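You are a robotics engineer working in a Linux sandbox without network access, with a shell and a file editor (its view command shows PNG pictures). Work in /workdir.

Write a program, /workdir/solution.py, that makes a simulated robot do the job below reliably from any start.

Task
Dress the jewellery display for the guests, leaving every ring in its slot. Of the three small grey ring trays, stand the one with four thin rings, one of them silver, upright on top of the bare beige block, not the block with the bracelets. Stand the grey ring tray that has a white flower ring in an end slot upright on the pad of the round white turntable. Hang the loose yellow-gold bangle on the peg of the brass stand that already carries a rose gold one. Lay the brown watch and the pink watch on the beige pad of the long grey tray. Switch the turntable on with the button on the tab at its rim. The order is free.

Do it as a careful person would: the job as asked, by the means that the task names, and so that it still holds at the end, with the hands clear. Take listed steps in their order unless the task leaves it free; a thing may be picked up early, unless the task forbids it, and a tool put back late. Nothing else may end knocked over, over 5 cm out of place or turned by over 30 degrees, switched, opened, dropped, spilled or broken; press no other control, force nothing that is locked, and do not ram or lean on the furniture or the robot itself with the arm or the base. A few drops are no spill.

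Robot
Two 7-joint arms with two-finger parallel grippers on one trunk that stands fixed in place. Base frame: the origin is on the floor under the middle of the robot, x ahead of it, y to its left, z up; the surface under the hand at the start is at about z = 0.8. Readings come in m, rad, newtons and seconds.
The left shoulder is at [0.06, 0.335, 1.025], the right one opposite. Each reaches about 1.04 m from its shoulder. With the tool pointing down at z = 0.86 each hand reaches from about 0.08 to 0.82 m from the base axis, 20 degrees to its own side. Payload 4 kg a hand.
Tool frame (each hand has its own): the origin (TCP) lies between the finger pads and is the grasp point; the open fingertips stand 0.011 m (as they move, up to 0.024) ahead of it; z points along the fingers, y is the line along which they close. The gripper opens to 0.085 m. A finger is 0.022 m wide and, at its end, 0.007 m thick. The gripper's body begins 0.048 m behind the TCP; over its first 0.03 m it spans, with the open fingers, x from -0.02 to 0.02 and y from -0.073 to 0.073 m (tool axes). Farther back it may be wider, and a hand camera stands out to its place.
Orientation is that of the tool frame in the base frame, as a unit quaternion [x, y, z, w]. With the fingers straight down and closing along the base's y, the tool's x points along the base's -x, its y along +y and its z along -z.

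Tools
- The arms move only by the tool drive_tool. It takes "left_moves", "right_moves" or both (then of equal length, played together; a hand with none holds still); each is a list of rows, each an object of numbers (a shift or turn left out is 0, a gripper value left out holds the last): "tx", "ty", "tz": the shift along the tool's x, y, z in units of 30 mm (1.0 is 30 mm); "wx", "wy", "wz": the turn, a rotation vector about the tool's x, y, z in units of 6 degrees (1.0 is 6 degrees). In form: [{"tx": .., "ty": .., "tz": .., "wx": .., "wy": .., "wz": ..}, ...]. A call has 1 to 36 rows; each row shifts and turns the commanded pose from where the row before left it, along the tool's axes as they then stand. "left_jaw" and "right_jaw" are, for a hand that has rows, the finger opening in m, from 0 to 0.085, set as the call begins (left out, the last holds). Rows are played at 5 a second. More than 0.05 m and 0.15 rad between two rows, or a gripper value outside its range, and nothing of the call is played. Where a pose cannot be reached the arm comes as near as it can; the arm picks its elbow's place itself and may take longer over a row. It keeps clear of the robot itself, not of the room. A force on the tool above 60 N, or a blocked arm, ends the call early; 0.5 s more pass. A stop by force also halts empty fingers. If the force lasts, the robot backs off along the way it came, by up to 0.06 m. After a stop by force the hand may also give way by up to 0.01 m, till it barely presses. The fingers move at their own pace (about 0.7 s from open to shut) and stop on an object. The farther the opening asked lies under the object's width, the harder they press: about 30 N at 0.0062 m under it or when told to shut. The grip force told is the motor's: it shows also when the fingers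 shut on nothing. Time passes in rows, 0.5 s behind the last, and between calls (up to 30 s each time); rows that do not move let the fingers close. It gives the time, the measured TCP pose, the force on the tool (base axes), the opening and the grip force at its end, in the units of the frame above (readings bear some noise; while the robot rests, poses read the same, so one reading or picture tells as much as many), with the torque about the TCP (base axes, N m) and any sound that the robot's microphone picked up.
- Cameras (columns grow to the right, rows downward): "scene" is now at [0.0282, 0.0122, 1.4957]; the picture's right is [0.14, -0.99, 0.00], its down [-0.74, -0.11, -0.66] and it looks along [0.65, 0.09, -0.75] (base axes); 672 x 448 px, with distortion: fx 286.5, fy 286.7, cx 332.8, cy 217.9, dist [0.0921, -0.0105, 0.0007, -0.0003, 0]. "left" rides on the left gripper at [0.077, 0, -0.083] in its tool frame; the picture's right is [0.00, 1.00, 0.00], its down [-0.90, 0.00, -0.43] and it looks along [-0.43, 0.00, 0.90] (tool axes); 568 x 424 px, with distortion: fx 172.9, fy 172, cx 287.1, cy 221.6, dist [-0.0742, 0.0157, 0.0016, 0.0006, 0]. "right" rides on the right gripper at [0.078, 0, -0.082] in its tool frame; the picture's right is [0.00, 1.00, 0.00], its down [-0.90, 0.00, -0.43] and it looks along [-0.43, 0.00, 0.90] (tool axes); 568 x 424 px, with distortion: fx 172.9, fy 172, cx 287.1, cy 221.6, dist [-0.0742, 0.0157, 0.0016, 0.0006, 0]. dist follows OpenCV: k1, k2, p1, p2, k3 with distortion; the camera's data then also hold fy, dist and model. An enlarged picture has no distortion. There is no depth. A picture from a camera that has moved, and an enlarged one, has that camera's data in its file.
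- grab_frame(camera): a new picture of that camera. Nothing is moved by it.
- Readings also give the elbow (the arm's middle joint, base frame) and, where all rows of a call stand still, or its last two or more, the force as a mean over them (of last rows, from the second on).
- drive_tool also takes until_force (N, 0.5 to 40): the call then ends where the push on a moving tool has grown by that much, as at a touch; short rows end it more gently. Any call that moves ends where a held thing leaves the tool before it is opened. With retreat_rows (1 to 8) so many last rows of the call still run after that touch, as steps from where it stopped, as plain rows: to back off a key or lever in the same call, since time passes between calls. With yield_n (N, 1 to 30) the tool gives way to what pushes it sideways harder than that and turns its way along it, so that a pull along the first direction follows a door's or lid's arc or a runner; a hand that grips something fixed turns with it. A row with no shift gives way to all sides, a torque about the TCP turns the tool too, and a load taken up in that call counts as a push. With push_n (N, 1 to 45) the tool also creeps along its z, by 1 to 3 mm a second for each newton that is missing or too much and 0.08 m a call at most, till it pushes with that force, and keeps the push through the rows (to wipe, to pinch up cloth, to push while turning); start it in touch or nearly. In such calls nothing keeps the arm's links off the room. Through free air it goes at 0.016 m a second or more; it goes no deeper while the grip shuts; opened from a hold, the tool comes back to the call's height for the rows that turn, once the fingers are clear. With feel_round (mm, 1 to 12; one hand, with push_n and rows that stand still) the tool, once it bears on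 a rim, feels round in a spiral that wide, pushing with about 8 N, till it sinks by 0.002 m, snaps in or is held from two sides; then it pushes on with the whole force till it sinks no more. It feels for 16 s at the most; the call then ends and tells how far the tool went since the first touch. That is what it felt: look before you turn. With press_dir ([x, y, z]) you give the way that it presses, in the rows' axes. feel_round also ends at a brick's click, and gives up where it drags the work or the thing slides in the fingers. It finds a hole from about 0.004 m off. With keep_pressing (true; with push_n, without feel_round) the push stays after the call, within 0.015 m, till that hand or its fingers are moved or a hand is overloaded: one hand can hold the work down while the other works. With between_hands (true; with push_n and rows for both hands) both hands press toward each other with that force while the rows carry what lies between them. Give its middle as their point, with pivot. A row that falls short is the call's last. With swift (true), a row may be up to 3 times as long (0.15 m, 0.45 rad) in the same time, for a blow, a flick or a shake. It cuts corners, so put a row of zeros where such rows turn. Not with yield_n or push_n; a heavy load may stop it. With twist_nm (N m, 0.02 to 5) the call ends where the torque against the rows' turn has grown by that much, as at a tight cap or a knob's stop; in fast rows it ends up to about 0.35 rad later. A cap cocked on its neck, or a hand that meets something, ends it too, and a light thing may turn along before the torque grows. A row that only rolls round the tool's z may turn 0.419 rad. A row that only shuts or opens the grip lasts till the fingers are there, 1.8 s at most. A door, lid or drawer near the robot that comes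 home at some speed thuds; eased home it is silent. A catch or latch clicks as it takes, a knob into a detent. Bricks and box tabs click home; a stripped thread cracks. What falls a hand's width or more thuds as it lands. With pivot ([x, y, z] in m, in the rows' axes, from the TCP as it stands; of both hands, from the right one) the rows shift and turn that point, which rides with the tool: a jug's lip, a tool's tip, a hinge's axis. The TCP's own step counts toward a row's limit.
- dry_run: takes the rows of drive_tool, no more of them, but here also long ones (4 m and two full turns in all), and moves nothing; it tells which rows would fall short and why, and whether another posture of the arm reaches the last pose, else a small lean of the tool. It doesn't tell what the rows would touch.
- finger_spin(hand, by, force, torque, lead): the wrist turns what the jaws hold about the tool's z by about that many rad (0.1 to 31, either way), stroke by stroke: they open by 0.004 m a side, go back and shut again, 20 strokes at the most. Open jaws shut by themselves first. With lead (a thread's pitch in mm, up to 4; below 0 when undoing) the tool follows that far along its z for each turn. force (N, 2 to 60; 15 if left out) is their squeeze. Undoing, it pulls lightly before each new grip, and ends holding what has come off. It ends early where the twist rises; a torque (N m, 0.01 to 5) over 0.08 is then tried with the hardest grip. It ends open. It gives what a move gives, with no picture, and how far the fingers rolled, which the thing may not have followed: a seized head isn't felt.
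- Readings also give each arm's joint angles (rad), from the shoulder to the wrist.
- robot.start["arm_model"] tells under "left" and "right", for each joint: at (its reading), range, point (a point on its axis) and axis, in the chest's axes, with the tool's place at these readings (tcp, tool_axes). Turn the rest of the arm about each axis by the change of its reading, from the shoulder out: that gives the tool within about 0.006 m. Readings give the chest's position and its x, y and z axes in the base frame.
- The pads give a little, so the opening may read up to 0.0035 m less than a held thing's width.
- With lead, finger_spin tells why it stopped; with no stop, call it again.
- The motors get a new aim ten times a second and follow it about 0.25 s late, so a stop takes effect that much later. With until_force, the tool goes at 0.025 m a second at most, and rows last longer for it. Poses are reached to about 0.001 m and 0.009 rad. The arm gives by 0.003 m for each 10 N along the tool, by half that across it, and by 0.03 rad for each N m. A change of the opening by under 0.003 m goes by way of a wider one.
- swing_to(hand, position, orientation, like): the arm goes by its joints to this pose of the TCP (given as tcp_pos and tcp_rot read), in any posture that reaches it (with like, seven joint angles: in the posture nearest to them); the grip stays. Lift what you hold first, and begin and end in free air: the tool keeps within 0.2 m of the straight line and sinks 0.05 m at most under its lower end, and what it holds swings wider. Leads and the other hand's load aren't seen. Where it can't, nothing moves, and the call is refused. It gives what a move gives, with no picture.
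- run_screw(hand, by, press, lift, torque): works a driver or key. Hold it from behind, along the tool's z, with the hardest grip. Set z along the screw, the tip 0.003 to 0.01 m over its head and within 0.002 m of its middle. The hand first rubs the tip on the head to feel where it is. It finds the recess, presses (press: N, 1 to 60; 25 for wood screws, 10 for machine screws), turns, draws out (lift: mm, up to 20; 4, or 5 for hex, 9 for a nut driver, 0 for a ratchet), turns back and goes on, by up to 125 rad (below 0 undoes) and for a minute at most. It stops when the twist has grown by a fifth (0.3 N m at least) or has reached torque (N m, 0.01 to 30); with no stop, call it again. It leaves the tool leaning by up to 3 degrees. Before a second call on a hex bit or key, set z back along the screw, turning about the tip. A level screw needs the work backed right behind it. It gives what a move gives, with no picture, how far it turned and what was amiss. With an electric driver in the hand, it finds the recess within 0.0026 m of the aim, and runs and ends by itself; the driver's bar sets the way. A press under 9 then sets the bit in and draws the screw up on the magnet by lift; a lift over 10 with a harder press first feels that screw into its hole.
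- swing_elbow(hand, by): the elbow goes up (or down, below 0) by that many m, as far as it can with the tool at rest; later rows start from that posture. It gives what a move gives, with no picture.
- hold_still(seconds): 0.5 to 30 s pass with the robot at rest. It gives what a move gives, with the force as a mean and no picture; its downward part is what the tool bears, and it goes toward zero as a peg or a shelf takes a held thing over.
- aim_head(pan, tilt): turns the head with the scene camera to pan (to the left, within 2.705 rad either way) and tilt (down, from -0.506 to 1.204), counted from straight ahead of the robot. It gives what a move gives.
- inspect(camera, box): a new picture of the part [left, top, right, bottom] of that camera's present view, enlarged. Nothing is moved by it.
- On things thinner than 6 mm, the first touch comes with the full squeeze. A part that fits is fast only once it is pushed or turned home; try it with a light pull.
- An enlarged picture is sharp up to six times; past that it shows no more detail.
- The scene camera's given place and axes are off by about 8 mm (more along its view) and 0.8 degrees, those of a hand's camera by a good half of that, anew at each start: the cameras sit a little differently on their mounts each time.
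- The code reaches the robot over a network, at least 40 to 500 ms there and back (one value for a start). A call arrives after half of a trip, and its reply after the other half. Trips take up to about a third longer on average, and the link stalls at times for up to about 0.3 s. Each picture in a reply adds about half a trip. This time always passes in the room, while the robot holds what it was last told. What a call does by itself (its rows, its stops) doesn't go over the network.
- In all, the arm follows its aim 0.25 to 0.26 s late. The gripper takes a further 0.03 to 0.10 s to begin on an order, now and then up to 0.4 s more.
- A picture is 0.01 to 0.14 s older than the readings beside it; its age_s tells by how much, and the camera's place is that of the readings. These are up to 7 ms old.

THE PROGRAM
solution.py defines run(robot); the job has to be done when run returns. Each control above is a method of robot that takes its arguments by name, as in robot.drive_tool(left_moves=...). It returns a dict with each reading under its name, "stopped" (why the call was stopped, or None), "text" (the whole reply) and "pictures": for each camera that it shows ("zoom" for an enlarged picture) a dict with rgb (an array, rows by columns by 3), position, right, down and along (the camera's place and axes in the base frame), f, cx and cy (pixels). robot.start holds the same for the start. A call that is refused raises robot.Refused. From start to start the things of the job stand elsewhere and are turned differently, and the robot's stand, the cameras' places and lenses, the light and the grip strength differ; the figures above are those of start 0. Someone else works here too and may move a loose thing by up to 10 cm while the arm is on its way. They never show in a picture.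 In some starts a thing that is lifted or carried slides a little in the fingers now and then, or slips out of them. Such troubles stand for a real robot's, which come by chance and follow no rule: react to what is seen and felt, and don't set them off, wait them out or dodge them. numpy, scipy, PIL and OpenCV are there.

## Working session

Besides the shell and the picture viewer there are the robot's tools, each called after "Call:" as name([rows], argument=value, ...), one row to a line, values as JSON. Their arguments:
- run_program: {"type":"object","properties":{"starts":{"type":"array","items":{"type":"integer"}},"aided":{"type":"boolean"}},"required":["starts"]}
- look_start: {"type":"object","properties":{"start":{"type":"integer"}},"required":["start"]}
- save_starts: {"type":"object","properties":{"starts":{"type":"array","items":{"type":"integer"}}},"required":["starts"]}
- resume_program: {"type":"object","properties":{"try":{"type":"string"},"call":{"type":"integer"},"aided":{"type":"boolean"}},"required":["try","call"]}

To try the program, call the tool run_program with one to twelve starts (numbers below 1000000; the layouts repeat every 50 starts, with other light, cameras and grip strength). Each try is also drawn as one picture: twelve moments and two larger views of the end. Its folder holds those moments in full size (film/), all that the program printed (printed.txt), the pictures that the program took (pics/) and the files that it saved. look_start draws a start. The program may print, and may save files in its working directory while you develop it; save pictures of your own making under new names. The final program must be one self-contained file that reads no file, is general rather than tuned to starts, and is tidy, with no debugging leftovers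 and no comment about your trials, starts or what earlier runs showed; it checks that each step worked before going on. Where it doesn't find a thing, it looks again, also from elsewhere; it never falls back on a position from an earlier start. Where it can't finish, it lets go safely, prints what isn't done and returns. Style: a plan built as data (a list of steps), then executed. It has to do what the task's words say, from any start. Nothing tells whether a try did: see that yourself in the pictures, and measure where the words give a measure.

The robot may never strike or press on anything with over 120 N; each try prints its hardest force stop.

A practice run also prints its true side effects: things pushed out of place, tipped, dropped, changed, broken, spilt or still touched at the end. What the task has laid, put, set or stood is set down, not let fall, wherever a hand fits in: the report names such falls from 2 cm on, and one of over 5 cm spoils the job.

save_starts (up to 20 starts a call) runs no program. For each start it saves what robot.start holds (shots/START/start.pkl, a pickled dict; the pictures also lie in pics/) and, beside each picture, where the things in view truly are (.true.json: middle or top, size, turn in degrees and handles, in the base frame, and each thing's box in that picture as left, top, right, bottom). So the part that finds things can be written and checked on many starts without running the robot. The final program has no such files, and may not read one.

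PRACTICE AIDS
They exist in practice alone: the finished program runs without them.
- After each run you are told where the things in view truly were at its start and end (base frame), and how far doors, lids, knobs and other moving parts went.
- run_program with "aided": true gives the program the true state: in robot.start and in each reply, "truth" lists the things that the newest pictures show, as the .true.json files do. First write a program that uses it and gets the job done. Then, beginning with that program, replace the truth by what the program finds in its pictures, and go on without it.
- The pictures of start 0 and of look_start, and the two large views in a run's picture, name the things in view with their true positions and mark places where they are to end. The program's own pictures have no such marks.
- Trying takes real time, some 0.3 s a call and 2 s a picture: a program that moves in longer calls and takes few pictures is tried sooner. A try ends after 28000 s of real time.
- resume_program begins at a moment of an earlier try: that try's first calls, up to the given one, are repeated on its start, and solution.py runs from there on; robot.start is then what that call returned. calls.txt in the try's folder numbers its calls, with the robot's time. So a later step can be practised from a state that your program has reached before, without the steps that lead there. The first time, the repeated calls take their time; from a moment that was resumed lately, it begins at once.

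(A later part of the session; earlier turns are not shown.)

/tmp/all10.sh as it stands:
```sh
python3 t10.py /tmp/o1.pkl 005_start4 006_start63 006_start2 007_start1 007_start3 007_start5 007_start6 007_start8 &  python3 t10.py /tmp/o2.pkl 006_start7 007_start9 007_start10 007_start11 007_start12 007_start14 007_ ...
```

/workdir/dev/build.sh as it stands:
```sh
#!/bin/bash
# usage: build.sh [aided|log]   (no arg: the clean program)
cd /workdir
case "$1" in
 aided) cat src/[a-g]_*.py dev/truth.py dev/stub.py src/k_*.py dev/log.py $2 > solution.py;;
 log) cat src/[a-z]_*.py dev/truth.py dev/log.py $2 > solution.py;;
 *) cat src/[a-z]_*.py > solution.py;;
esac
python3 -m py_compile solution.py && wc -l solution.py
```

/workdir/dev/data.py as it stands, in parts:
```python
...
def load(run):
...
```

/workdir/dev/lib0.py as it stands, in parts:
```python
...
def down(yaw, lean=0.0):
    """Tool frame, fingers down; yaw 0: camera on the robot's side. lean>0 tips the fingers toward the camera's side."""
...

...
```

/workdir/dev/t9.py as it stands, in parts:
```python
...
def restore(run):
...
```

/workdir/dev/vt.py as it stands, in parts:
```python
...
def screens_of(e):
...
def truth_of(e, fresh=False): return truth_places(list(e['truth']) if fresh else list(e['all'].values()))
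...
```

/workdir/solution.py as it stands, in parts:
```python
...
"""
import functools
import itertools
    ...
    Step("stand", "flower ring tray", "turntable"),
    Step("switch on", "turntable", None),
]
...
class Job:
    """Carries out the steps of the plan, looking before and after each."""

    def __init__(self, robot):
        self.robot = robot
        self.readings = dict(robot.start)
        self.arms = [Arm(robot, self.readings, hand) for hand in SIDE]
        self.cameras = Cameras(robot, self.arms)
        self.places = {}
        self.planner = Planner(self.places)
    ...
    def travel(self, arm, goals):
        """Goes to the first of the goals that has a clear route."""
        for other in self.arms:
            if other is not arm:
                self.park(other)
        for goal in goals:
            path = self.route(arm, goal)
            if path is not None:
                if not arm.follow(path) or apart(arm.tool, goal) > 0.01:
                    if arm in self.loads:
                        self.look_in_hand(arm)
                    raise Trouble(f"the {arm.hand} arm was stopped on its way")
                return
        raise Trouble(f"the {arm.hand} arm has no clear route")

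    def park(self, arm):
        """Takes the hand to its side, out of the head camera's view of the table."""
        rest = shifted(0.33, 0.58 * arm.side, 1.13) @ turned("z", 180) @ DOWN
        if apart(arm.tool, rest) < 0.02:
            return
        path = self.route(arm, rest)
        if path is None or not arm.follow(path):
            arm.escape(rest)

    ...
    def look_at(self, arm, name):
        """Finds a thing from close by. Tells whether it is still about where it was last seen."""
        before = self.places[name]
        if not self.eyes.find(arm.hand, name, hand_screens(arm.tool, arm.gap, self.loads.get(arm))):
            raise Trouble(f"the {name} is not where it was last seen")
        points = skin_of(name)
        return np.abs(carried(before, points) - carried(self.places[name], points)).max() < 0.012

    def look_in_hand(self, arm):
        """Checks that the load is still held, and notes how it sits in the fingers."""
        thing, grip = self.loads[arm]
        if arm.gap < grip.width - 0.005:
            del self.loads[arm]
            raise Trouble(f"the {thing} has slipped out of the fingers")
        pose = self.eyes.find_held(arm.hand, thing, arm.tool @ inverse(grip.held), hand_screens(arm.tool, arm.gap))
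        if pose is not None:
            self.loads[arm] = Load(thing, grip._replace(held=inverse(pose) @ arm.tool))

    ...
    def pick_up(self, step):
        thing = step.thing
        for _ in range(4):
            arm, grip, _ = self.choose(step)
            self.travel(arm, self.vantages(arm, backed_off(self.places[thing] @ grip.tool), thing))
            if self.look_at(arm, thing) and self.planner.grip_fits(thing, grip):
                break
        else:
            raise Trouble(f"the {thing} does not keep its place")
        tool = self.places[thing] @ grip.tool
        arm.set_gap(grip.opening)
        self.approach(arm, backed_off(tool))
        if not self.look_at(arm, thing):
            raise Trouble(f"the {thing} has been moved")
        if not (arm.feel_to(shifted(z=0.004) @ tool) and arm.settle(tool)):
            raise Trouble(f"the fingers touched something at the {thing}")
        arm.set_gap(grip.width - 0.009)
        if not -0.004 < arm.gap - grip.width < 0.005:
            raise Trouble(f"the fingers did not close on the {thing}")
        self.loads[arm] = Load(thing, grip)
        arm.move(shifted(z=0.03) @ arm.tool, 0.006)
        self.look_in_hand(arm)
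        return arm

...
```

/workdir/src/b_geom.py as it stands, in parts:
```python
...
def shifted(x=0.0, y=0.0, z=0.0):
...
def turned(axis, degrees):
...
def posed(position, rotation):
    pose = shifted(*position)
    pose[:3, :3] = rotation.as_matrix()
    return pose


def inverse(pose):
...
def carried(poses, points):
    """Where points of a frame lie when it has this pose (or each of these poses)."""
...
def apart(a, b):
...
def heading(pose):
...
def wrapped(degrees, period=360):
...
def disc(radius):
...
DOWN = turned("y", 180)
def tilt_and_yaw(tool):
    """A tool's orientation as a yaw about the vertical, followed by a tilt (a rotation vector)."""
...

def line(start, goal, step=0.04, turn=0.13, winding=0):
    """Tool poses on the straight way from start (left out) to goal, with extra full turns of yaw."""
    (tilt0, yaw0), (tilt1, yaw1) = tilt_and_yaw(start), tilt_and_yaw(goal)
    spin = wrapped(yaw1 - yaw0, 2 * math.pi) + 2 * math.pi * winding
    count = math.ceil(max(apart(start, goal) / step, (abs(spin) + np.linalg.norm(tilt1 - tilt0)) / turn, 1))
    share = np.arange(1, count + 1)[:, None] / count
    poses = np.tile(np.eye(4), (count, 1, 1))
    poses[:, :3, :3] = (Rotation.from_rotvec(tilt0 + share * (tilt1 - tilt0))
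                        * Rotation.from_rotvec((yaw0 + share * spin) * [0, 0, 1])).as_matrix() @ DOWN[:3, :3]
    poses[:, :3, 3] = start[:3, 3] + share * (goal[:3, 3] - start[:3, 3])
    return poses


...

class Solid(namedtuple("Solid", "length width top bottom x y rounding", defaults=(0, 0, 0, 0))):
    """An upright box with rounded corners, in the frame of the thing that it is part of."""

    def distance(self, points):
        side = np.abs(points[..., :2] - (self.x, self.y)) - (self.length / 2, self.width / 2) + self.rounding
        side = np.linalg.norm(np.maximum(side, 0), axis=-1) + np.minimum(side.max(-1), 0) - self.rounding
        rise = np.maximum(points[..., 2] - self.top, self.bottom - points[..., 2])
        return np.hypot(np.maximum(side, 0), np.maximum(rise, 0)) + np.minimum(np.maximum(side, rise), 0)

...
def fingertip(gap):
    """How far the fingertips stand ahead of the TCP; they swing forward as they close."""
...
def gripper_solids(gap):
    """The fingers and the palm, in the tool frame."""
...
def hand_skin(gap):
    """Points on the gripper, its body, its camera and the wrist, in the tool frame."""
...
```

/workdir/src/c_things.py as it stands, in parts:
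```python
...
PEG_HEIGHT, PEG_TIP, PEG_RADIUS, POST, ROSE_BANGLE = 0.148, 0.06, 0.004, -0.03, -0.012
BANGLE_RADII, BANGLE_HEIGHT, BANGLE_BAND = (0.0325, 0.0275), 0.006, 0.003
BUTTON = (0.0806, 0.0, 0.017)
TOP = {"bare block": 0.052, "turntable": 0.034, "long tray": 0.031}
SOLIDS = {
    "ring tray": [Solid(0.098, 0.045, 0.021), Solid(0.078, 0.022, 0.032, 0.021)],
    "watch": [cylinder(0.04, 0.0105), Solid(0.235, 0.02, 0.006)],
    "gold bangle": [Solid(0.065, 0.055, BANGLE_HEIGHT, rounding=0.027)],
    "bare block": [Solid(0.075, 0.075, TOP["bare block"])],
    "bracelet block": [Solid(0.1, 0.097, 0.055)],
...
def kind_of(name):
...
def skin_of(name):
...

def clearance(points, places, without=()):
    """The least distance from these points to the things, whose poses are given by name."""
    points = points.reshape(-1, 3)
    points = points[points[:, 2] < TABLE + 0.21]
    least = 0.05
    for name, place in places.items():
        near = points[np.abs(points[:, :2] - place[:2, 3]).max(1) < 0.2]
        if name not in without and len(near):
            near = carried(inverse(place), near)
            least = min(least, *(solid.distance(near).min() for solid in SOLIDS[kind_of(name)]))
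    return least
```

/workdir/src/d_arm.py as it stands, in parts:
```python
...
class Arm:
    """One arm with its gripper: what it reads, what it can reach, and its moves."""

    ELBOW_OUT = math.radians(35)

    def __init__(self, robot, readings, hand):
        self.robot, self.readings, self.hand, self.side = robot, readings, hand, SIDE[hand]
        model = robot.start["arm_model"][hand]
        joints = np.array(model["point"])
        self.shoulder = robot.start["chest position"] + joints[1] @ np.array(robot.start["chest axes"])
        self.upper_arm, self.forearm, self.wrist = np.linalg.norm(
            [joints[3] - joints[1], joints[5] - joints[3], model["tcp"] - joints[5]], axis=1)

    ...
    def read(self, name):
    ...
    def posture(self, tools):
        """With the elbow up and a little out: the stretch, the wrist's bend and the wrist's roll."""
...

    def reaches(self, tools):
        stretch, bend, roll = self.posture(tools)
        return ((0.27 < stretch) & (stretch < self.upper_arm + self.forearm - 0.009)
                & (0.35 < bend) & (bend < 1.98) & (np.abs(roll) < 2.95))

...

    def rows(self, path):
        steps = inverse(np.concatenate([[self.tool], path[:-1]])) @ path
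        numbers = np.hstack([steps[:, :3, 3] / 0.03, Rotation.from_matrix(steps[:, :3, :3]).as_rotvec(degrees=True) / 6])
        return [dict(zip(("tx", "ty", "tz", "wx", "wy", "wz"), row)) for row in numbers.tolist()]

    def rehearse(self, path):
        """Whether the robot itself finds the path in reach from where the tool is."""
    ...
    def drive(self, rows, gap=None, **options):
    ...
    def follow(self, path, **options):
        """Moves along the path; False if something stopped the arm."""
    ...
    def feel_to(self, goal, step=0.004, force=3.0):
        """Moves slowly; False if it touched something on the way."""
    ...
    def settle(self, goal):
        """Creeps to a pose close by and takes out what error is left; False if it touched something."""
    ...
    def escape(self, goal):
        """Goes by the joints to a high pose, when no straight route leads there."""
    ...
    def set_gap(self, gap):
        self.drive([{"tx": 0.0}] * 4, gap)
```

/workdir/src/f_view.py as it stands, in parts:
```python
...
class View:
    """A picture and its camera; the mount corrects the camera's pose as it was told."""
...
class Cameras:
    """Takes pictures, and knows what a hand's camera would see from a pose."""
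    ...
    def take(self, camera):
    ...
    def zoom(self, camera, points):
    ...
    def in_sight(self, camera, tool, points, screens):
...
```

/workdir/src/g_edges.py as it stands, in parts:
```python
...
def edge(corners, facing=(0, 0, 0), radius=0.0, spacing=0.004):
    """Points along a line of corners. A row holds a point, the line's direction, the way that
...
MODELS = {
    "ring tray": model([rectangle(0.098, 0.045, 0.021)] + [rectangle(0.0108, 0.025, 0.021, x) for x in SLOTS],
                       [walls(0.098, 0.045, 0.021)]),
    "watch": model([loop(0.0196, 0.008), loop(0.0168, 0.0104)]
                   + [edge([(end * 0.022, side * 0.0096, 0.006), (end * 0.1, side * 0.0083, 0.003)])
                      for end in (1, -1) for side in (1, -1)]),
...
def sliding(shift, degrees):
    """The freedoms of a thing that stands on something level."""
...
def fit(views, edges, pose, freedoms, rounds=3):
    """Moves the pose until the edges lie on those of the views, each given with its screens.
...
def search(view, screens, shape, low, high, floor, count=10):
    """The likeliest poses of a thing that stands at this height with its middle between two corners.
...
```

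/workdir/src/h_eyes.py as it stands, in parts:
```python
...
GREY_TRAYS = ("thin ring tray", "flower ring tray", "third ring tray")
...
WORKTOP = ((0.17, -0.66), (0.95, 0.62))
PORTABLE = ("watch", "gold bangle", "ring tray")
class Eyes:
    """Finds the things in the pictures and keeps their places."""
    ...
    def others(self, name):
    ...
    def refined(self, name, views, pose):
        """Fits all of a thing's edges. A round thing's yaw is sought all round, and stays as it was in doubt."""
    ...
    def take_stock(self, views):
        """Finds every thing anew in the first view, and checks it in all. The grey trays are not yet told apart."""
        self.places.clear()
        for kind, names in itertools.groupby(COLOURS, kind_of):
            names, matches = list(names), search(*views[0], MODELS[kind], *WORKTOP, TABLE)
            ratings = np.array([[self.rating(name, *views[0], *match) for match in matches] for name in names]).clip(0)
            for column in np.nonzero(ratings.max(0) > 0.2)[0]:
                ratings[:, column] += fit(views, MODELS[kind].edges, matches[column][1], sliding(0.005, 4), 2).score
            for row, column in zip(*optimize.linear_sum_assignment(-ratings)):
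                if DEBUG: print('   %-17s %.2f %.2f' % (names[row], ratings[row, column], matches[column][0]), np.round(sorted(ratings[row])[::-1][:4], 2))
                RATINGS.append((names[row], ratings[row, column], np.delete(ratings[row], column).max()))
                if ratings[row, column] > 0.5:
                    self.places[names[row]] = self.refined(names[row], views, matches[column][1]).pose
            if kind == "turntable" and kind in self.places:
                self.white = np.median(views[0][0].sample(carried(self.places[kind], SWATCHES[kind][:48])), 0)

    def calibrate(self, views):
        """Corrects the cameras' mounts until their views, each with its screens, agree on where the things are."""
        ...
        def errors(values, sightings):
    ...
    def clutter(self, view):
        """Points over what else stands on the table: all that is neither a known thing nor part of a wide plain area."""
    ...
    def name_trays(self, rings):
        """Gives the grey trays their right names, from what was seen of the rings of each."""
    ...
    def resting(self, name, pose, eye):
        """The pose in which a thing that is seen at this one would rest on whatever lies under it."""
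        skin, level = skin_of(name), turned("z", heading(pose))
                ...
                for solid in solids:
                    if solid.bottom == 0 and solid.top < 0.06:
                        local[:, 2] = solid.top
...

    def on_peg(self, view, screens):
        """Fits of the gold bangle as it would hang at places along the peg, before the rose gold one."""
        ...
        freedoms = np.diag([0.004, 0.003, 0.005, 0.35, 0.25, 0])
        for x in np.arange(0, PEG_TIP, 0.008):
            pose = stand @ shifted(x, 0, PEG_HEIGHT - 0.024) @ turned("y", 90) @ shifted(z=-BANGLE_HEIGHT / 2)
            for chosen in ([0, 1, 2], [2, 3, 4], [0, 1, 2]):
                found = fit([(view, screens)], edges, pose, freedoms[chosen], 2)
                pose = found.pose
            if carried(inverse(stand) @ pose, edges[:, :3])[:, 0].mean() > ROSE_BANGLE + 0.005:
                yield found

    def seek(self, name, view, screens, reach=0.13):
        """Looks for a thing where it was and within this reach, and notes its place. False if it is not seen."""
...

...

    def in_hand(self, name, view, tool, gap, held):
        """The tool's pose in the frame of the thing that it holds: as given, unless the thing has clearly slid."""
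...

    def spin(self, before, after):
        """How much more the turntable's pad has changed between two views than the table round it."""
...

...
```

```bash
cd /workdir && python3 - <<'EOF'
p='src/h_eyes.py'; s=open(p).read()
a=s.index('    def in_hand('); b=s.index('    def spin(')
s=s[:a]+s[b:]
s=s.replace("""            if carried(inverse(stand) @ pose, edges[:, :3])[:, 0].mean() > ROSE_BANGLE + 0.005:
""","""            if 0.004 < carried(inverse(stand) @ pose, edges[:, :3])[:, 0].mean() < PEG_TIP:
""").replace("for x in np.arange(0, PEG_TIP, 0.008):","for x in np.arange(0.006, PEG_TIP, 0.008):")
open(p,'w').write(s)
EOF
cd dev && cat > t10.py <<'EOF'
"""close looks against the truth"""
from t9 import *
def closelooks(run):
    d,c,E=restore(run); log=d['log']; held=None
    for i,e in enumerate(log):
        if e['kind']=='find_held' and log[i-1]['kind']=='pic': held=(log[i-1]['state']['time'],e['args'][2],e['args'][1])
        if e['kind']=='find' and log[e['first']]['kind']=='pic':
            p=log[e['first']]; n=e['args'][1]; t=truth_of(p,True).get(n)
            if t is None or n=='third ring tray' or (n=='gold bangle' and t[2,3]>0.805): continue
            E.places.clear(); E.places.update({k:v for k,v in e['places'].items() if k!='third ring tray'})
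            s=screens_of(p)
            if held and abs(held[0]-p['state']['time'])<1.5:
                E.places.pop(held[2],None)
                if held[2]!='gold bangle': s=s+[(held[1],SOLIDS[kind_of(held[2])])]
            yield E,n,View(p['pic'],c.mounts[p['camera']]),s,t,p
if __name__=='__main__':
  out=[]; rng=np.random.default_rng(0)
  for r in sys.argv[2:]:
    for E,n,v,s,t,p in closelooks(r):
        per={'bare block':90,'turntable':360,'brass stand':360}.get(n,180); a=rng.uniform(0,6.28); u=np.array([np.cos(a),np.sin(a)])
        for mode,dist in (('same',0.002),('moved',0.06)):
            E.places[n]=shifted(*u*dist)@t@turned('z',2); LOOKS.clear(); t0=time.time()
            ok=E.seek(n,v,s); pose=E.places[n]
            out.append(dict(run=r,n=n,mode=mode,t=p['state']['time'],z=t[2,3],dt=time.time()-t0,ok=ok,
              looks=[(b,f.score,f.count/len(MODELS[kind_of(n)].edges),col,apart(f.pose,t)) for b,f,col in LOOKS],
              err=(*((pose-t)[:3,3]*1000),wrapped(heading(pose)-heading(t),per))))
  pickle.dump(out,open(sys.argv[1],'wb'))
EOF
cat > /tmp/s10.py <<'EOF'
import pickle,numpy as np
O=sum((pickle.load(open(f'/tmp/o{i}.pkl','rb')) for i in (1,2)),[])
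for n in sorted({o['n'] for o in O}):
  for mode in ('same','moved'):
    L=[o for o in O if o['n']==n and o['mode']==mode]; e=np.array([np.linalg.norm(o['err'][:2]) for o in L]); ok=np.array([o['ok'] for o in L])
    T=np.array([l for o in L for l in o['looks'] if l[4]<0.008]); F=np.array([l for o in L for l in o['looks'] if l[4]>0.012 and l[1]>0.15 and l[2]>0.12]).reshape(-1,5)
    print('%-16s %-5s n%3d miss %2d wrong %2d med %.1f max %.1f dt %.1f | true sc %s col %s | false n%d sc %s col %s'%(n,mode,len(L),(~ok).sum(),(ok&(e>8)).sum(),np.median(e[ok]),e[ok&(e<8)].max(),np.mean([o['dt'] for o in L]),np.round(np.percentile(T[:,1],[0,5,50]),2),np.round(np.percentile(T[:,3],[50,95,100]),1),len(F),np.round(np.sort(F[:,1])[-3:],2),np.round(np.sort(F[:,3])[:3],1)))
EOF
export OMP_NUM_THREADS=1 OPENBLAS_NUM_THREADS=1; time bash /tmp/all10.sh
```

```text
bare block       same  n 14 miss  0 wrong  0 med 1.3 max 1.9 dt 0.2 | true sc [0.27 0.29 0.48] col [0.6 1.  1. ] | false n1 sc [0.21] col [1.3]
bare block       moved n 14 miss  0 wrong  0 med 1.4 max 1.9 dt 0.2 | true sc [0.28 0.3  0.48] col [0.6 0.9 1. ] | false n1 sc [0.21] col [1.3]
brass stand      same  n 15 miss  0 wrong  0 med 1.5 max 2.9 dt 0.6 | true sc [0.23 0.25 0.29] col [0.7 1.5 1.8] | false n0 sc [] col []
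brass stand      moved n 15 miss  0 wrong  0 med 1.6 max 3.5 dt 0.6 | true sc [0.25 0.25 0.3 ] col [0.7 1.3 1.8] | false n0 sc [] col []
brown watch      same  n 51 miss  0 wrong  0 med 1.5 max 2.7 dt 0.9 | true sc [0.22 0.26 0.35] col [0.4 0.7 0.9] | false n12 sc [0.28 0.29 0.31] col [0.3 0.4 0.4]
brown watch      moved n 51 miss  0 wrong  0 med 1.6 max 3.1 dt 0.9 | true sc [0.22 0.25 0.35] col [0.4 0.6 0.9] | false n12 sc [0.28 0.3  0.31] col [0.3 0.4 0.4]
flower ring tray same  n 38 miss  0 wrong  0 med 2.0 max 3.6 dt 0.7 | true sc [0.23 0.27 0.33] col [1.1 1.9 2. ] | false n0 sc [] col []
flower ring tray moved n 38 miss  1 wrong  0 med 2.3 max 3.8 dt 0.7 | true sc [0.26 0.29 0.33] col [1.1 1.7 2. ] | false n0 sc [] col []
gold bangle      same  n 28 miss  0 wrong  0 med 1.4 max 2.5 dt 0.5 | true sc [0.11 0.19 0.24] col [0.8 1.4 1.5] | false n0 sc [] col []
gold bangle      moved n 28 miss  0 wrong  0 med 1.4 max 2.4 dt 0.5 | true sc [0.19 0.21 0.24] col [0.8 1.3 1.5] | false n0 sc [] col []
long tray        same  n 31 miss  0 wrong  0 med 1.5 max 4.0 dt 0.2 | true sc [0.21 0.23 0.32] col [0.9 1.5 6.6] | false n3 sc [0.2  0.29 0.34] col [0.5 0.7 1. ]
long tray        moved n 31 miss  9 wrong  5 med 2.1 max 2.8 dt 0.2 | true sc [0.21 0.23 0.31] col [0.9 1.4 1.5] | false n6 sc [0.29 0.34 0.39] col [0.5 0.5 0.6]
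pink watch       same  n 49 miss  0 wrong  0 med 0.9 max 2.2 dt 0.8 | true sc [0.42 0.46 0.5 ] col [0.4 0.5 0.7] | false n0 sc [] col []
pink watch       moved n 49 miss  0 wrong  0 med 0.8 max 2.4 dt 0.8 | true sc [0.43 0.47 0.5 ] col [0.4 0.5 0.7] | false n2 sc [0.18 0.29] col [2.  3.5]
thin ring tray   same  n 42 miss  0 wrong  0 med 1.6 max 3.7 dt 0.7 | true sc [0.2  0.22 0.33] col [1.  1.6 1.6] | false n0 sc [] col []
thin ring tray   moved n 42 miss  0 wrong  0 med 1.8 max 4.0 dt 0.7 | true sc [0.22 0.24 0.34] col [1.  1.6 1.6] | false n3 sc [0.15 0.16 0.25] col [1. 1. 1.]
turntable        same  n 30 miss  0 wrong  0 med 1.3 max 1.9 dt 0.9 | true sc [0.19 0.24 0.35] col [0.4 0.7 0.7] | false n0 sc [] col []
turntable        moved n 30 miss  0 wrong  0 med 1.3 max 1.9 dt 0.8 | true sc [0.2  0.24 0.36] col [0.4 0.7 0.7] | false n0 sc [] col []
real	3m31.031s
user	6m28.487s
sys	0m7.763s
```

```bash
cd /workdir && mkdir -p old && cp -r src old/src_v1 && cat > src/a_head.py <<'EOF'
"""Dresses the jewellery display: two ring trays, a bangle, two watches and the turntable's switch.

Poses are 4 x 4 matrices in the base frame. A thing's own frame lies in the middle of its
footprint, with z up and x along its long side (toward the tab or the peg's tip, if it has one).
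"""
import functools
import itertools
import math
from collections import namedtuple

import cv2
import numpy as np
from scipy import fft, ndimage, optimize, sparse
from scipy.sparse.csgraph import dijkstra
from scipy.spatial.transform import Rotation

Step = namedtuple("Step", "action thing target", defaults=[None])

PREPARATIONS = [
    Step("survey", "table"),
    Step("tell apart", "grey ring trays"),
]
PLACINGS = [
    Step("lay", "brown watch", "long tray"),
    Step("lay", "pink watch", "long tray"),
    Step("hang", "gold bangle", "brass stand"),
    Step("stand", "thin ring tray", "bare block"),
    Step("stand", "flower ring tray", "turntable"),
]
# A placing that is seen to be done is skipped, so their second round only mends what is amiss.
PLAN = [*PREPARATIONS, *PLACINGS, *PLACINGS, Step("switch on", "turntable"), Step("clear", "hands")]

ATTEMPTS = 7
TABLE = 0.8005
SIDE = {"left": 1, "right": -1}
OPEN = 0.085


class Trouble(Exception):
    """Something did not go as it should."""


EOF
python3 - <<'EOF'
p='src/b_geom.py'; s=open(p).read()
a=s.index('def line('); b=s.index('class Solid')
s=s[:a]+'''def line(start, goal, step=0.04, turn=0.13):
    """Tool poses on the straight way from start (left out) to goal."""
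    (tilt0, yaw0), (tilt1, yaw1) = tilt_and_yaw(start), tilt_and_yaw(goal)
    spin = wrapped(yaw1 - yaw0, 2 * math.pi)
    count = math.ceil(max(apart(start, goal) / step, (abs(spin) + np.linalg.norm(tilt1 - tilt0)) / turn, 1))
    share = np.arange(1, count + 1)[:, None] / count
    return posed(start[:3, 3] + share * (goal[:3, 3] - start[:3, 3]),
                 Rotation.from_rotvec(tilt0 + share * (tilt1 - tilt0))
                 * Rotation.from_rotvec((yaw0 + share * spin) * [0, 0, 1])) @ DOWN


def through(poses, step=0.015, turn=0.13):
    return np.concatenate([poses[:1], *(line(a, b, step, turn) for a, b in zip(poses, poses[1:]))])


def paced(path, step, turn=0.12):
    """The fewest of a fine path's poses (its first left out) that lie at most this far apart."""
    pieces = inverse(path[:-1]) @ path[1:]
    efforts = np.maximum(np.linalg.norm(pieces[:, :3, 3], axis=1) / step,
                         Rotation.from_matrix(pieces[:, :3, :3]).magnitude() / turn)
    kept, total = [], 0.0
    for pose, effort in zip(path, efforts):
        if total + effort > 1:
            kept.append(pose)
            total = 0.0
        total += effort
    return np.array([*kept, path[-1]])


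'''+s[b:]
s=s.replace('''    pose = shifted(*position)
    pose[:3, :3] = rotation.as_matrix()
    return pose
''','''    """A pose, or one for each of several positions and rotations."""
    pose = np.tile(np.eye(4), (*np.shape(position)[:-1], 1, 1))
    pose[..., :3, :3], pose[..., :3, 3] = rotation.as_matrix(), position
    return pose
''')
open(p,'w').write(s)

p='src/c_things.py'; s=open(p).read()
s=s.replace('''def clearance(''','''def displacement(name, before, after):
    """How far the part of a thing that moves most lies apart in two poses."""
    return np.linalg.norm(carried(before, skin_of(name)) - carried(after, skin_of(name)), axis=1).max()


def hanging(stand, along):
    """The pose of the gold bangle when it hangs this far along the peg."""
    return stand @ shifted(along, 0, PEG_HEIGHT - 0.024) @ turned("y", 90) @ shifted(z=-BANGLE_HEIGHT / 2)


def is_placed(step, places):
    """Whether the step's thing is where the step is to leave it."""
    pose = inverse(places[step.target]) @ places[step.thing]
    x, y, z = pose[:3, 3]
    if step.action == "hang":
        return POST < x < PEG_TIP and abs(y) < 0.015 and abs(z - PEG_HEIGHT + 0.024) < 0.015
    if step.action == "lay":
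        within = (np.abs(carried(pose, skin_of(step.thing))[:, :2]) < (0.13, 0.064)).all()
    else:
        within = math.hypot(x, y) < 0.014
    return within and abs(z - TOP[step.target]) < 0.005


def clearance(''')
open(p,'w').write(s)

p='src/d_arm.py'; s=open(p).read()
a=s.index('    def reaches('); b=s.index('    def rows(')
s=s[:a]+'''    def reaches(self, tools, reserve=1.0):
        stretch, bend, roll = self.posture(tools)
        return ((0.26 + 0.01 * reserve < stretch) & (stretch < self.upper_arm + self.forearm - 0.004 - 0.005 * reserve)
                & (0.3 + 0.05 * reserve < bend) & (bend < 2.02 - 0.04 * reserve) & (np.abs(roll) < 3.0 - 0.05 * reserve))

    def can_follow(self, path):
        """Whether every pose is in reach and the wrist's roll stays off its stop between them."""
        return bool(self.reaches(path, 0).all() and (np.abs(np.diff(self.posture(path)[2])) < 1).all())

    def awkwardness(self, tools):
        """A cost for tool poses that lean, tilt their closing line or strain the arm."""
        stretch, bend, roll = self.posture(tools)
        lean = np.degrees(np.arccos(np.clip(-tools[..., 2, 2], -1, 1)))
        return (0.5 * lean + 2 * np.maximum(lean - 45, 0) + 40 * np.abs(tools[..., 2, 1])
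                + 600 * np.maximum(stretch - 0.68, 0) + 40 * np.maximum(np.abs(roll) - 2.2, 0)
                + 80 * np.maximum(0.7 - bend, 0) + 40 * stretch + 300 * np.maximum(-self.side * tools[..., 1, 3] - 0.1, 0))

'''+s[b:]
s=s.replace('''        self.drive([{"tx": 0.0}] * 4, gap)
''','''        if abs(gap - self.gap) > 0.002:
            self.drive([{"tx": 0.0}] * 4, gap)
''')
s=s.replace('''        self.robot, self.readings, self.hand, self.side = robot, readings, hand, SIDE[hand]
''','''        self.robot, self.readings, self.hand, self.side = robot, readings, hand, SIDE[hand]
        self.load = None
''')
s=s.replace('"""One arm with its gripper: what it reads, what it can reach, and its moves."""','"""One arm with its gripper: what it reads and holds, what it can reach, and its moves."""')
open(p,'w').write(s)

p='src/h_eyes.py'; s=open(p).read()
import re
s=''.join(l for l in s.splitlines(True) if not re.search(r'RATINGS|LOOKS|if DEBUG: ',l))
s=s.replace('''            if DEBUG:
                e = np.linalg.norm(errors(unknowns, sightings)[:-len(unknowns)].reshape(-1, 2), axis=1); print('   span', span, len(e), np.round(np.percentile(e, [50, 75, 90]), 2))
''','')
s=s.replace("if solid.bottom == 0 and solid.top < 0.06:","if solid.top < 0.06:")
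s=s.replace('''            pose = stand @ shifted(x, 0, PEG_HEIGHT - 0.024) @ turned("y", 90) @ shifted(z=-BANGLE_HEIGHT / 2)
''','''            pose = hanging(stand, x)
''')
a=s.index('    def seek('); b=s.index('    def spin(')
s=s[:a]+'''    def candidates(self, name, view, screens, low, high):
        """Fits of the thing between two corners: on the table and, if it can be carried, on other things."""
        portable = kind_of(name) in PORTABLE
        for floor in (0, 0.017, 0.034, 0.052) if portable else (0,):
            for score, pose in search(view, screens, MODELS[kind_of(name)], low, high, TABLE + floor, 6):
                rating = self.rating(name, view, screens, score, pose)
                if rating > 0.33:
                    rest = self.resting(name, pose, view.pose[:3, 3]) if portable else pose
                    if abs(rest[2, 3] - pose[2, 3]) < 0.016:
                        found = self.refined(name, [(view, screens)], rest)
                        if rating + found.score > 0.6:
                            yield found
        if name == "gold bangle" and "brass stand" in self.places:
            yield from self.on_peg(view, screens)

    def seek(self, name, view, screens, reach=0.13):
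        """Looks for a thing where it was and within this reach, and notes its place. False if it is not seen."""
        shape, known = MODELS[kind_of(name)], self.places.get(name)
        low, high = WORKTOP
        fits = []
        if known is not None:
            middle = np.clip(known[:2, 3], low, high)
            low, high = np.maximum(low, middle - reach), np.minimum(high, middle + reach)
            if known[2, 2] > 0.8:
                fits.append((0.04, fit([(view, screens + self.others(name))], shape.edges, known, sliding(0.005, 4))))
        fits += [(0.0, found) for found in self.candidates(name, view, screens, low, high)]
        evidence = [(bonus + (found.score - 0.1) * found.count / len(shape.edges), found.pose) for bonus, found in fits
                    if found.score > 0.15 and found.count > 0.12 * len(shape.edges)]
        if evidence:
            pose = max(evidence, key=lambda entry: entry[0])[1]
            if known is not None and len(shape.turns) == 1:
                pose = pose @ turned("z", shape.period * round((heading(known) - heading(pose)) / shape.period))
            self.places[name] = pose
        return bool(evidence)

'''+s[b:]
open(p,'w').write(s.rstrip()+'\n\n\n')
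EOF
cat > src/e_plan.py <<'EOF'
# ---------------------------------------------------------------- grips and ways to put down

Grip = namedtuple("Grip", "cost tool width opening")
Way = namedtuple("Way", "cost poses")
Load = namedtuple("Load", "thing grip origin")


def pinch(width, height, bite, yaw, lean, tilt=0.0, along=0.0):
    """The tool's pose in a thing's frame for a grip across it, with the lowest fingertip corner at this height.

    The tool leans about its closing line (camera up if positive) and tilts that line. The grip
    point is where the fingertips' edge has risen by the bite, or else the middle of that edge.
    """
    tool = turned("z", yaw) @ turned("x", tilt) @ DOWN @ turned("y", lean)
    tip = fingertip(width)
    offset = max(0.0, 0.011 - bite / (abs(math.sin(math.radians(lean))) + 1e-9))
    point = carried(tool, np.array([[-math.copysign(offset, lean), 0, tip]]))[0]
    corners = np.array([[x, y, tip] for x in (-0.011, 0.011) for y in (-width / 2 - 0.012, width / 2 + 0.012)])
    return shifted(along - point[0], -point[1], height - carried(tool, corners)[:, 2].min()) @ tool


def tray_grips():
    for flip, lean, tilt, along, room in itertools.product(
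            (0, 180), range(-30, 41, 10), (0, 5, -5, 10, -10), (0, 0.013, -0.013, 0.026, -0.026), (0.016, 0.008)):
        cost = abs(lean - 2) + 15 * abs(tilt) + 1200 * abs(along) + 2500 * (0.016 - room)
        yield Grip(cost, pinch(0.045, 0.004, 0.008, flip, lean, tilt, along), 0.045, 0.045 + room)


def watch_grips():
    for flip, skew, lean, room in itertools.product((0, 180), range(-24, 25, 12), range(-30, 41, 10), (0.016, 0.008)):
        cost = abs(lean - 2) + abs(skew) + 2500 * (0.016 - room)
        yield Grip(cost, pinch(0.04, 0.0017, 0.002, flip + skew, lean), 0.04, 0.04 + room)


def bangle_grips():
    for quarter, skew, lean in itertools.product(range(4), (0, 12, -12), (50, 40, 30, 20, 0)):
        width, cost = 2 * BANGLE_RADII[1 - quarter % 2], abs(lean - 42) + 2 * abs(skew) + 15 * (quarter % 2)
        yield Grip(cost, pinch(width, 0.0008, 0.0015, 90 * quarter + skew, lean), width, width + 0.012)


def button_touches():
    """The shut fingers on the turntable's button, best with their thin side toward its rim."""
    for yaw, lean in itertools.product(range(0, 360, 30), range(-30, 41, 10)):
        tool = pinch(0.0, BUTTON[2] + 0.001, 0.0004, yaw, lean, along=BUTTON[0] + 0.003)
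        yield Grip(abs(lean) + 20 * abs(math.cos(math.radians(yaw))), tool, 0.0, 0.0)


@functools.lru_cache(None)
def grips_for(kind):
    return list({"ring tray": tray_grips, "watch": watch_grips, "gold bangle": bangle_grips,
                 "turntable": button_touches}[kind]())


def from_above(cost, pose):
    return Way(cost, np.array([shifted(z=0.018) @ pose, shifted(z=0.008) @ pose, pose]))


def ways_to_stand(target, place):
    """Upright in the middle of the target's top."""
    return [from_above(0, place @ shifted(z=TOP[target] + 0.0005) @ turned("z", yaw)) for yaw in range(0, 360, 45)]


def ways_to_lay(target, place):
    """Lengthwise in one of two lanes of the pad, the far one first; rolled a little if the reach needs it."""
    far = math.copysign(1, place[0, 1])
    lanes = ((0.029, 0), (0.022, 20), (-0.031, 400), (-0.036, 420))
    return [from_above(cost + 7 * abs(roll),
                       place @ shifted(0, far * lane, TOP[target] + 0.001 + 0.031 * math.sin(math.radians(abs(roll))))
                       @ turned("x", roll) @ turned("z", flip))
            for (lane, cost), roll, flip in itertools.product(lanes, range(-24, 25, 4), (0, 180))]


@functools.lru_cache(None)
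def ways_onto_peg():
    """In the stand's frame: half upright before the peg's tip, along the peg, upright, and down until it nearly hangs."""
    ways = []
    for side, swing, slant, roll in itertools.product((0, 180), (0, 15, -15), range(-40, 31, 10), np.arange(0, 360, 22.5)):
        first, last = (turned("z", side + swing) @ turned("y", 90 + angle) @ turned("z", roll) @ shifted(z=-BANGLE_HEIGHT / 2)
                       for angle in (-42, slant))
        threaded, hung = carried(np.array([first, last]), skin_of("gold bangle"))
        crest = hung[(np.abs(hung[:, 1]) < PEG_RADIUS + 0.001) & (hung[:, 2] > 0)]
        x = max(0.025 - crest[:, 0].mean() / 2, ROSE_BANGLE + 0.011 - threaded[:, 0].min())
        sag = crest[:, 2].min() - PEG_RADIUS - 0.002
        for short in (0, 0.005, 0.01) if x + crest[:, 0].mean() < PEG_TIP - 0.024 else ():
            stops = ((PEG_TIP + 0.02 - threaded[:, 0].min(), 0, first), (x, 0, first), (x, 0, last), (x, sag - short, last))
            ways.append(Way(1.5 * abs(slant) + 1.5 * abs(swing) + 6000 * short,
                            np.array([shifted(along, 0, PEG_HEIGHT - down) @ ring for along, down, ring in stops])))
    return ways


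def ways_to_hang(target, place):
    return [Way(way.cost, place @ way.poses) for way in ways_onto_peg()]


WAYS = {"stand": ways_to_stand, "lay": ways_to_lay, "hang": ways_to_hang}


def backed_off(tools):
    """Where the tool waits before a grip and goes after letting go."""
    return shifted(z=0.015) @ tools @ shifted(z=-0.035)


def skin_with(gap, load):
    """Points on the hand and its load, in the tool frame."""
    skin = hand_skin(round(gap, 3))
    return np.concatenate([carried(inverse(load.grip.tool), skin_of(load.thing)), skin]) if load else skin


# ------------------------------------------------------------------------ routes and choices

class Relief:
    """How high the things stand over each spot of the table, with a margin all round them."""

    CELL, CORNER, SHAPE = 0.005, (-0.1, -1.0), (280, 400)

    def __init__(self, points):
        heights = np.zeros(self.SHAPE, np.float32)
        np.maximum.at(heights, self.cells(points), points[:, 2] + 0.013)
        self.heights = cv2.dilate(heights, disc(3).astype(np.uint8))

    def cells(self, points):
        return tuple(((points[..., axis] - self.CORNER[axis]) / self.CELL).astype(np.int32).clip(0, self.SHAPE[axis] - 1)
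                     for axis in (0, 1))

    def rise(self, tools, skin):
        """How far each pose has to rise for the skin to clear the things, and how high the skin's lowest point is."""
        points = carried(tools.astype(np.float32), skin.astype(np.float32))
        return (self.heights[self.cells(points)] - points[..., 2]).max(-1), points[..., 2].min(-1)


class Lattice:
    """Poses between two ends, by x, y and yaw of the load (or the hand), which is level but near the ends."""

    SPACING, SLOPE = np.array([0.02, 0.02, math.pi / 12]), 2.0

    def __init__(self, arm, ends, skin, frame, relief):
        self.arm, self.ends, self.skin, self.frame, self.relief = arm, ends, skin, frame, relief
        poses = ends @ inverse(frame)
        rotations = Rotation.from_matrix(poses[:, :3, :3])
        yaws = 2 * np.arctan2(*rotations.as_quat()[:, 2:].T)
        self.tilts = (Rotation.from_rotvec(np.outer(-yaws, [0, 0, 1])) * rotations).as_rotvec()
        self.end_states = np.column_stack([poses[:, :2, 3], yaws])
        self.end_lows = relief.rise(ends, skin)[1]
        low, high = poses[:, :2, 3].min(0) - 0.2, poses[:, :2, 3].max(0) + 0.2
        low[0] = np.clip(0.3, low[0], low[0] + 0.2)
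        spans = [np.arange(math.floor((a - goal) / 0.02), math.ceil((b - goal) / 0.02) + 1)
                 for a, b, goal in zip(low, high, self.end_states[1])]
        grid = np.stack(np.meshgrid(*spans, np.arange(24), indexing="ij"), -1)
        self.states = self.end_states[1] + grid.reshape(-1, 3) * self.SPACING
        self.numbers = np.arange(len(self.states)).reshape(grid.shape[:3])

    def from_ends(self, states):
        offsets = states[:, None] - self.end_states
        offsets[..., 2] = wrapped(offsets[..., 2], 2 * math.pi)
        return 0.02 * np.linalg.norm(offsets / self.SPACING, axis=-1)

    def tools(self, states, floor, blend):
        """The lowest clear tool poses for these states, and how far things lift them above the floor."""
        far = self.from_ends(states)
        tilts = (1 - far / np.clip(self.from_ends(self.end_states).max(), 1e-6, blend)).clip(0) @ self.tilts
        tools = posed(states * (1, 1, 0), Rotation.from_rotvec(states * (0, 0, 1)) * Rotation.from_rotvec(tilts)) @ self.frame
        rise, lowest = self.relief.rise(tools, self.skin[::5])
        least = np.minimum(TABLE + floor, (self.end_lows + self.SLOPE * far).min(1)).clip(self.end_lows.min()) - lowest
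        tools[:, 2, 3] += np.maximum(rise, least)
        return tools, (rise - least).clip(0)

    def cheapest(self, floor, blend):
        """The states of the shortest chain between the ends that is in reach and seldom has to rise, or None."""
        tools, lifts = self.tools(self.states, floor, blend)
        first, last = self.from_ends(self.states).argmin(0)
        roll, usable = self.arm.posture(tools)[2], self.arm.reaches(tools)
        usable[[first, last]] = True
        costs = 1 + lifts / 0.012 + self.arm.awkwardness(tools) / 100 + 20 * (0.33 - self.states[:, 0]).clip(0)
        padded = np.pad(np.pad(self.numbers, ((1, 1), (1, 1), (0, 0)), "edge"), ((0, 0), (0, 0), (1, 1)), "wrap")
        links = []
        for move in list(itertools.product((-1, 0, 1), repeat=3))[:13]:
            a, b = self.numbers.ravel(), np.roll(padded, move, (0, 1, 2))[1:-1, 1:-1, 1:-1].ravel()
            good = usable[a] & usable[b] & (np.abs(roll[a] - roll[b]) < 1)
            links.append((np.linalg.norm(move) * (costs[a] + costs[b])[good], a[good], b[good]))
        weights, a, b = map(np.concatenate, zip(*links))
        totals, onward = dijkstra(sparse.csr_matrix((weights, (a, b)), (len(costs),) * 2), False, last, True)
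        if np.isinf(totals[first]):
            return None
        chain = [first]
        while chain[-1] != last:
            chain.append(onward[chain[-1]])
        return np.array([self.end_states[0], *self.states[chain[1:-1]], self.end_states[1]])

    def path(self, floor, blend):
        """Fine tool poses from end to end: straight up, over the things by ramps, and straight down. Or None."""
        states = self.cheapest(floor, blend)
        if states is None:
            return None
        tools = self.tools(states, floor, blend)[0]
        tools[[0, -1], :3, :3], tools[[0, -1], :2, 3] = self.ends[:, :3, :3], self.ends[:, :2, 3]
        tools = through(tools, 0.005, 0.03)
        heights = tools[:, 2, 3] + self.relief.rise(tools, self.skin)[0].clip(0)
        heights[[0, -1]] = np.maximum(heights[[0, -1]], self.ends[:, 2, 3])
        run = np.cumsum([0, *np.linalg.norm(np.diff(tools[:, :2, 3], axis=0), axis=1) + 0.0005])
        tools[:, 2, 3] = (heights - self.SLOPE * np.abs(run[:, None] - run)).max(1)
        return through(np.array([self.ends[0], *tools, self.ends[1]]), 0.006)


class Planner:
    """Finds grips, ways and routes that are in reach and clear of the things where they were last seen."""

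    def __init__(self, places):
        self.places = places
        self.clutter = np.empty((0, 3))
        self.attempt = 0

    def hand_fits(self, tools, gap, without=(), slack=0.0):
        """Whether the hand has room in these poses; by the slack it may be nearer to what lies under it."""
        skin = hand_skin(round(gap, 3))
        points = carried(tools, skin)
        return (points[..., 2].min() > TABLE - 0.0005 and points[..., skin[:, 2] < -0.045, 2].min() > TABLE + 0.03
                and clearance(points + (0, 0, slack), self.places, without) > 0.004)

    def grip_fits(self, thing, grip):
        tool = self.places[thing] @ grip.tool
        without = [thing] if grip.width else []
        return self.hand_fits(through([backed_off(tool), tool]), grip.opening, without, 0.004)

    def way_fits(self, step, arm, grip, way):
        tools, slack = way.poses @ grip.tool, 0.0 if step.action == "hang" else 0.004
        leaving = through([tools[-1], backed_off(tools[-1])])
        return (self.hand_fits(leaving, grip.width + 0.007, [step.thing], slack) and arm.can_follow(leaving)
                and self.hand_fits(through(tools), grip.width, [step.thing], slack) and arm.can_follow(through(tools)))

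    def route(self, arm, start, goal, gap, load=None):
        """Tool poses from start to goal, or None. A load stays low and goes round things; an empty hand goes over them."""
        skin, without, ends = skin_with(gap, load), [load.thing] if load else [], np.array([start, goal])

        def room(tools):
            return clearance(carried(tools, skin), self.places, without)

        if room(goal) < 0.003:
            return None
        direct = line(start, goal, 0.015, 0.1)
        if len(direct) < 8 and arm.can_follow(direct) and room(direct) > min(0.008, room(ends) - 0.001):
            return direct
        points = [carried(place, skin_of(name)) for name, place in self.places.items() if name not in without]
        lattice = Lattice(arm, ends, skin, load.grip.tool if load else DOWN, Relief(np.concatenate([self.clutter, *points])))
        floors = [0.03 if "tray" in load.thing else 0.016] if load else [0.175, 0.1, 0.05]
        for floor, blend in itertools.product(floors, (0.08, 0.2, 1.0) if load else (1.0, 0.15)):
            path = lattice.path(floor, blend)
            if path is not None and arm.can_follow(path) and room(path) > min(0.002, room(start) - 0.001):
                return paced(path, 0.025 if load else 0.04)
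        return None

    def whims(self, count):
        """Costs that grow with each attempt at a step, so that what failed is not chosen again and again."""
        return np.random.default_rng(self.attempt).uniform(0, 12 * self.attempt, count)

    def grip_costs(self, arm, thing, grips):
        tools = self.places[thing] @ np.array([grip.tool for grip in grips])
        usable = arm.reaches(tools) & arm.reaches(backed_off(tools))
        return np.where(usable, arm.awkwardness(tools) + [grip.cost for grip in grips] + self.whims(len(grips)), np.inf)

    def choose_touch(self, thing, arms):
        """The easiest arm and touch for the thing's button."""
        touches = grips_for(thing)
        costs = np.array([self.grip_costs(arm, thing, touches) for arm in arms])
        for a, t in cheapest_first(costs):
            if self.grip_fits(thing, touches[t]):
                return arms[a], touches[t]
        raise Trouble(f"the button of the {thing} is out of reach")

    def choose(self, step, arms):
        """The easiest arm, grip and way for the step; an arm with a load keeps its grip."""
        load = arms[0].load
        grips = [load.grip] if load else grips_for(kind_of(step.thing))
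        ways = WAYS[step.action](step.target, self.places[step.target])
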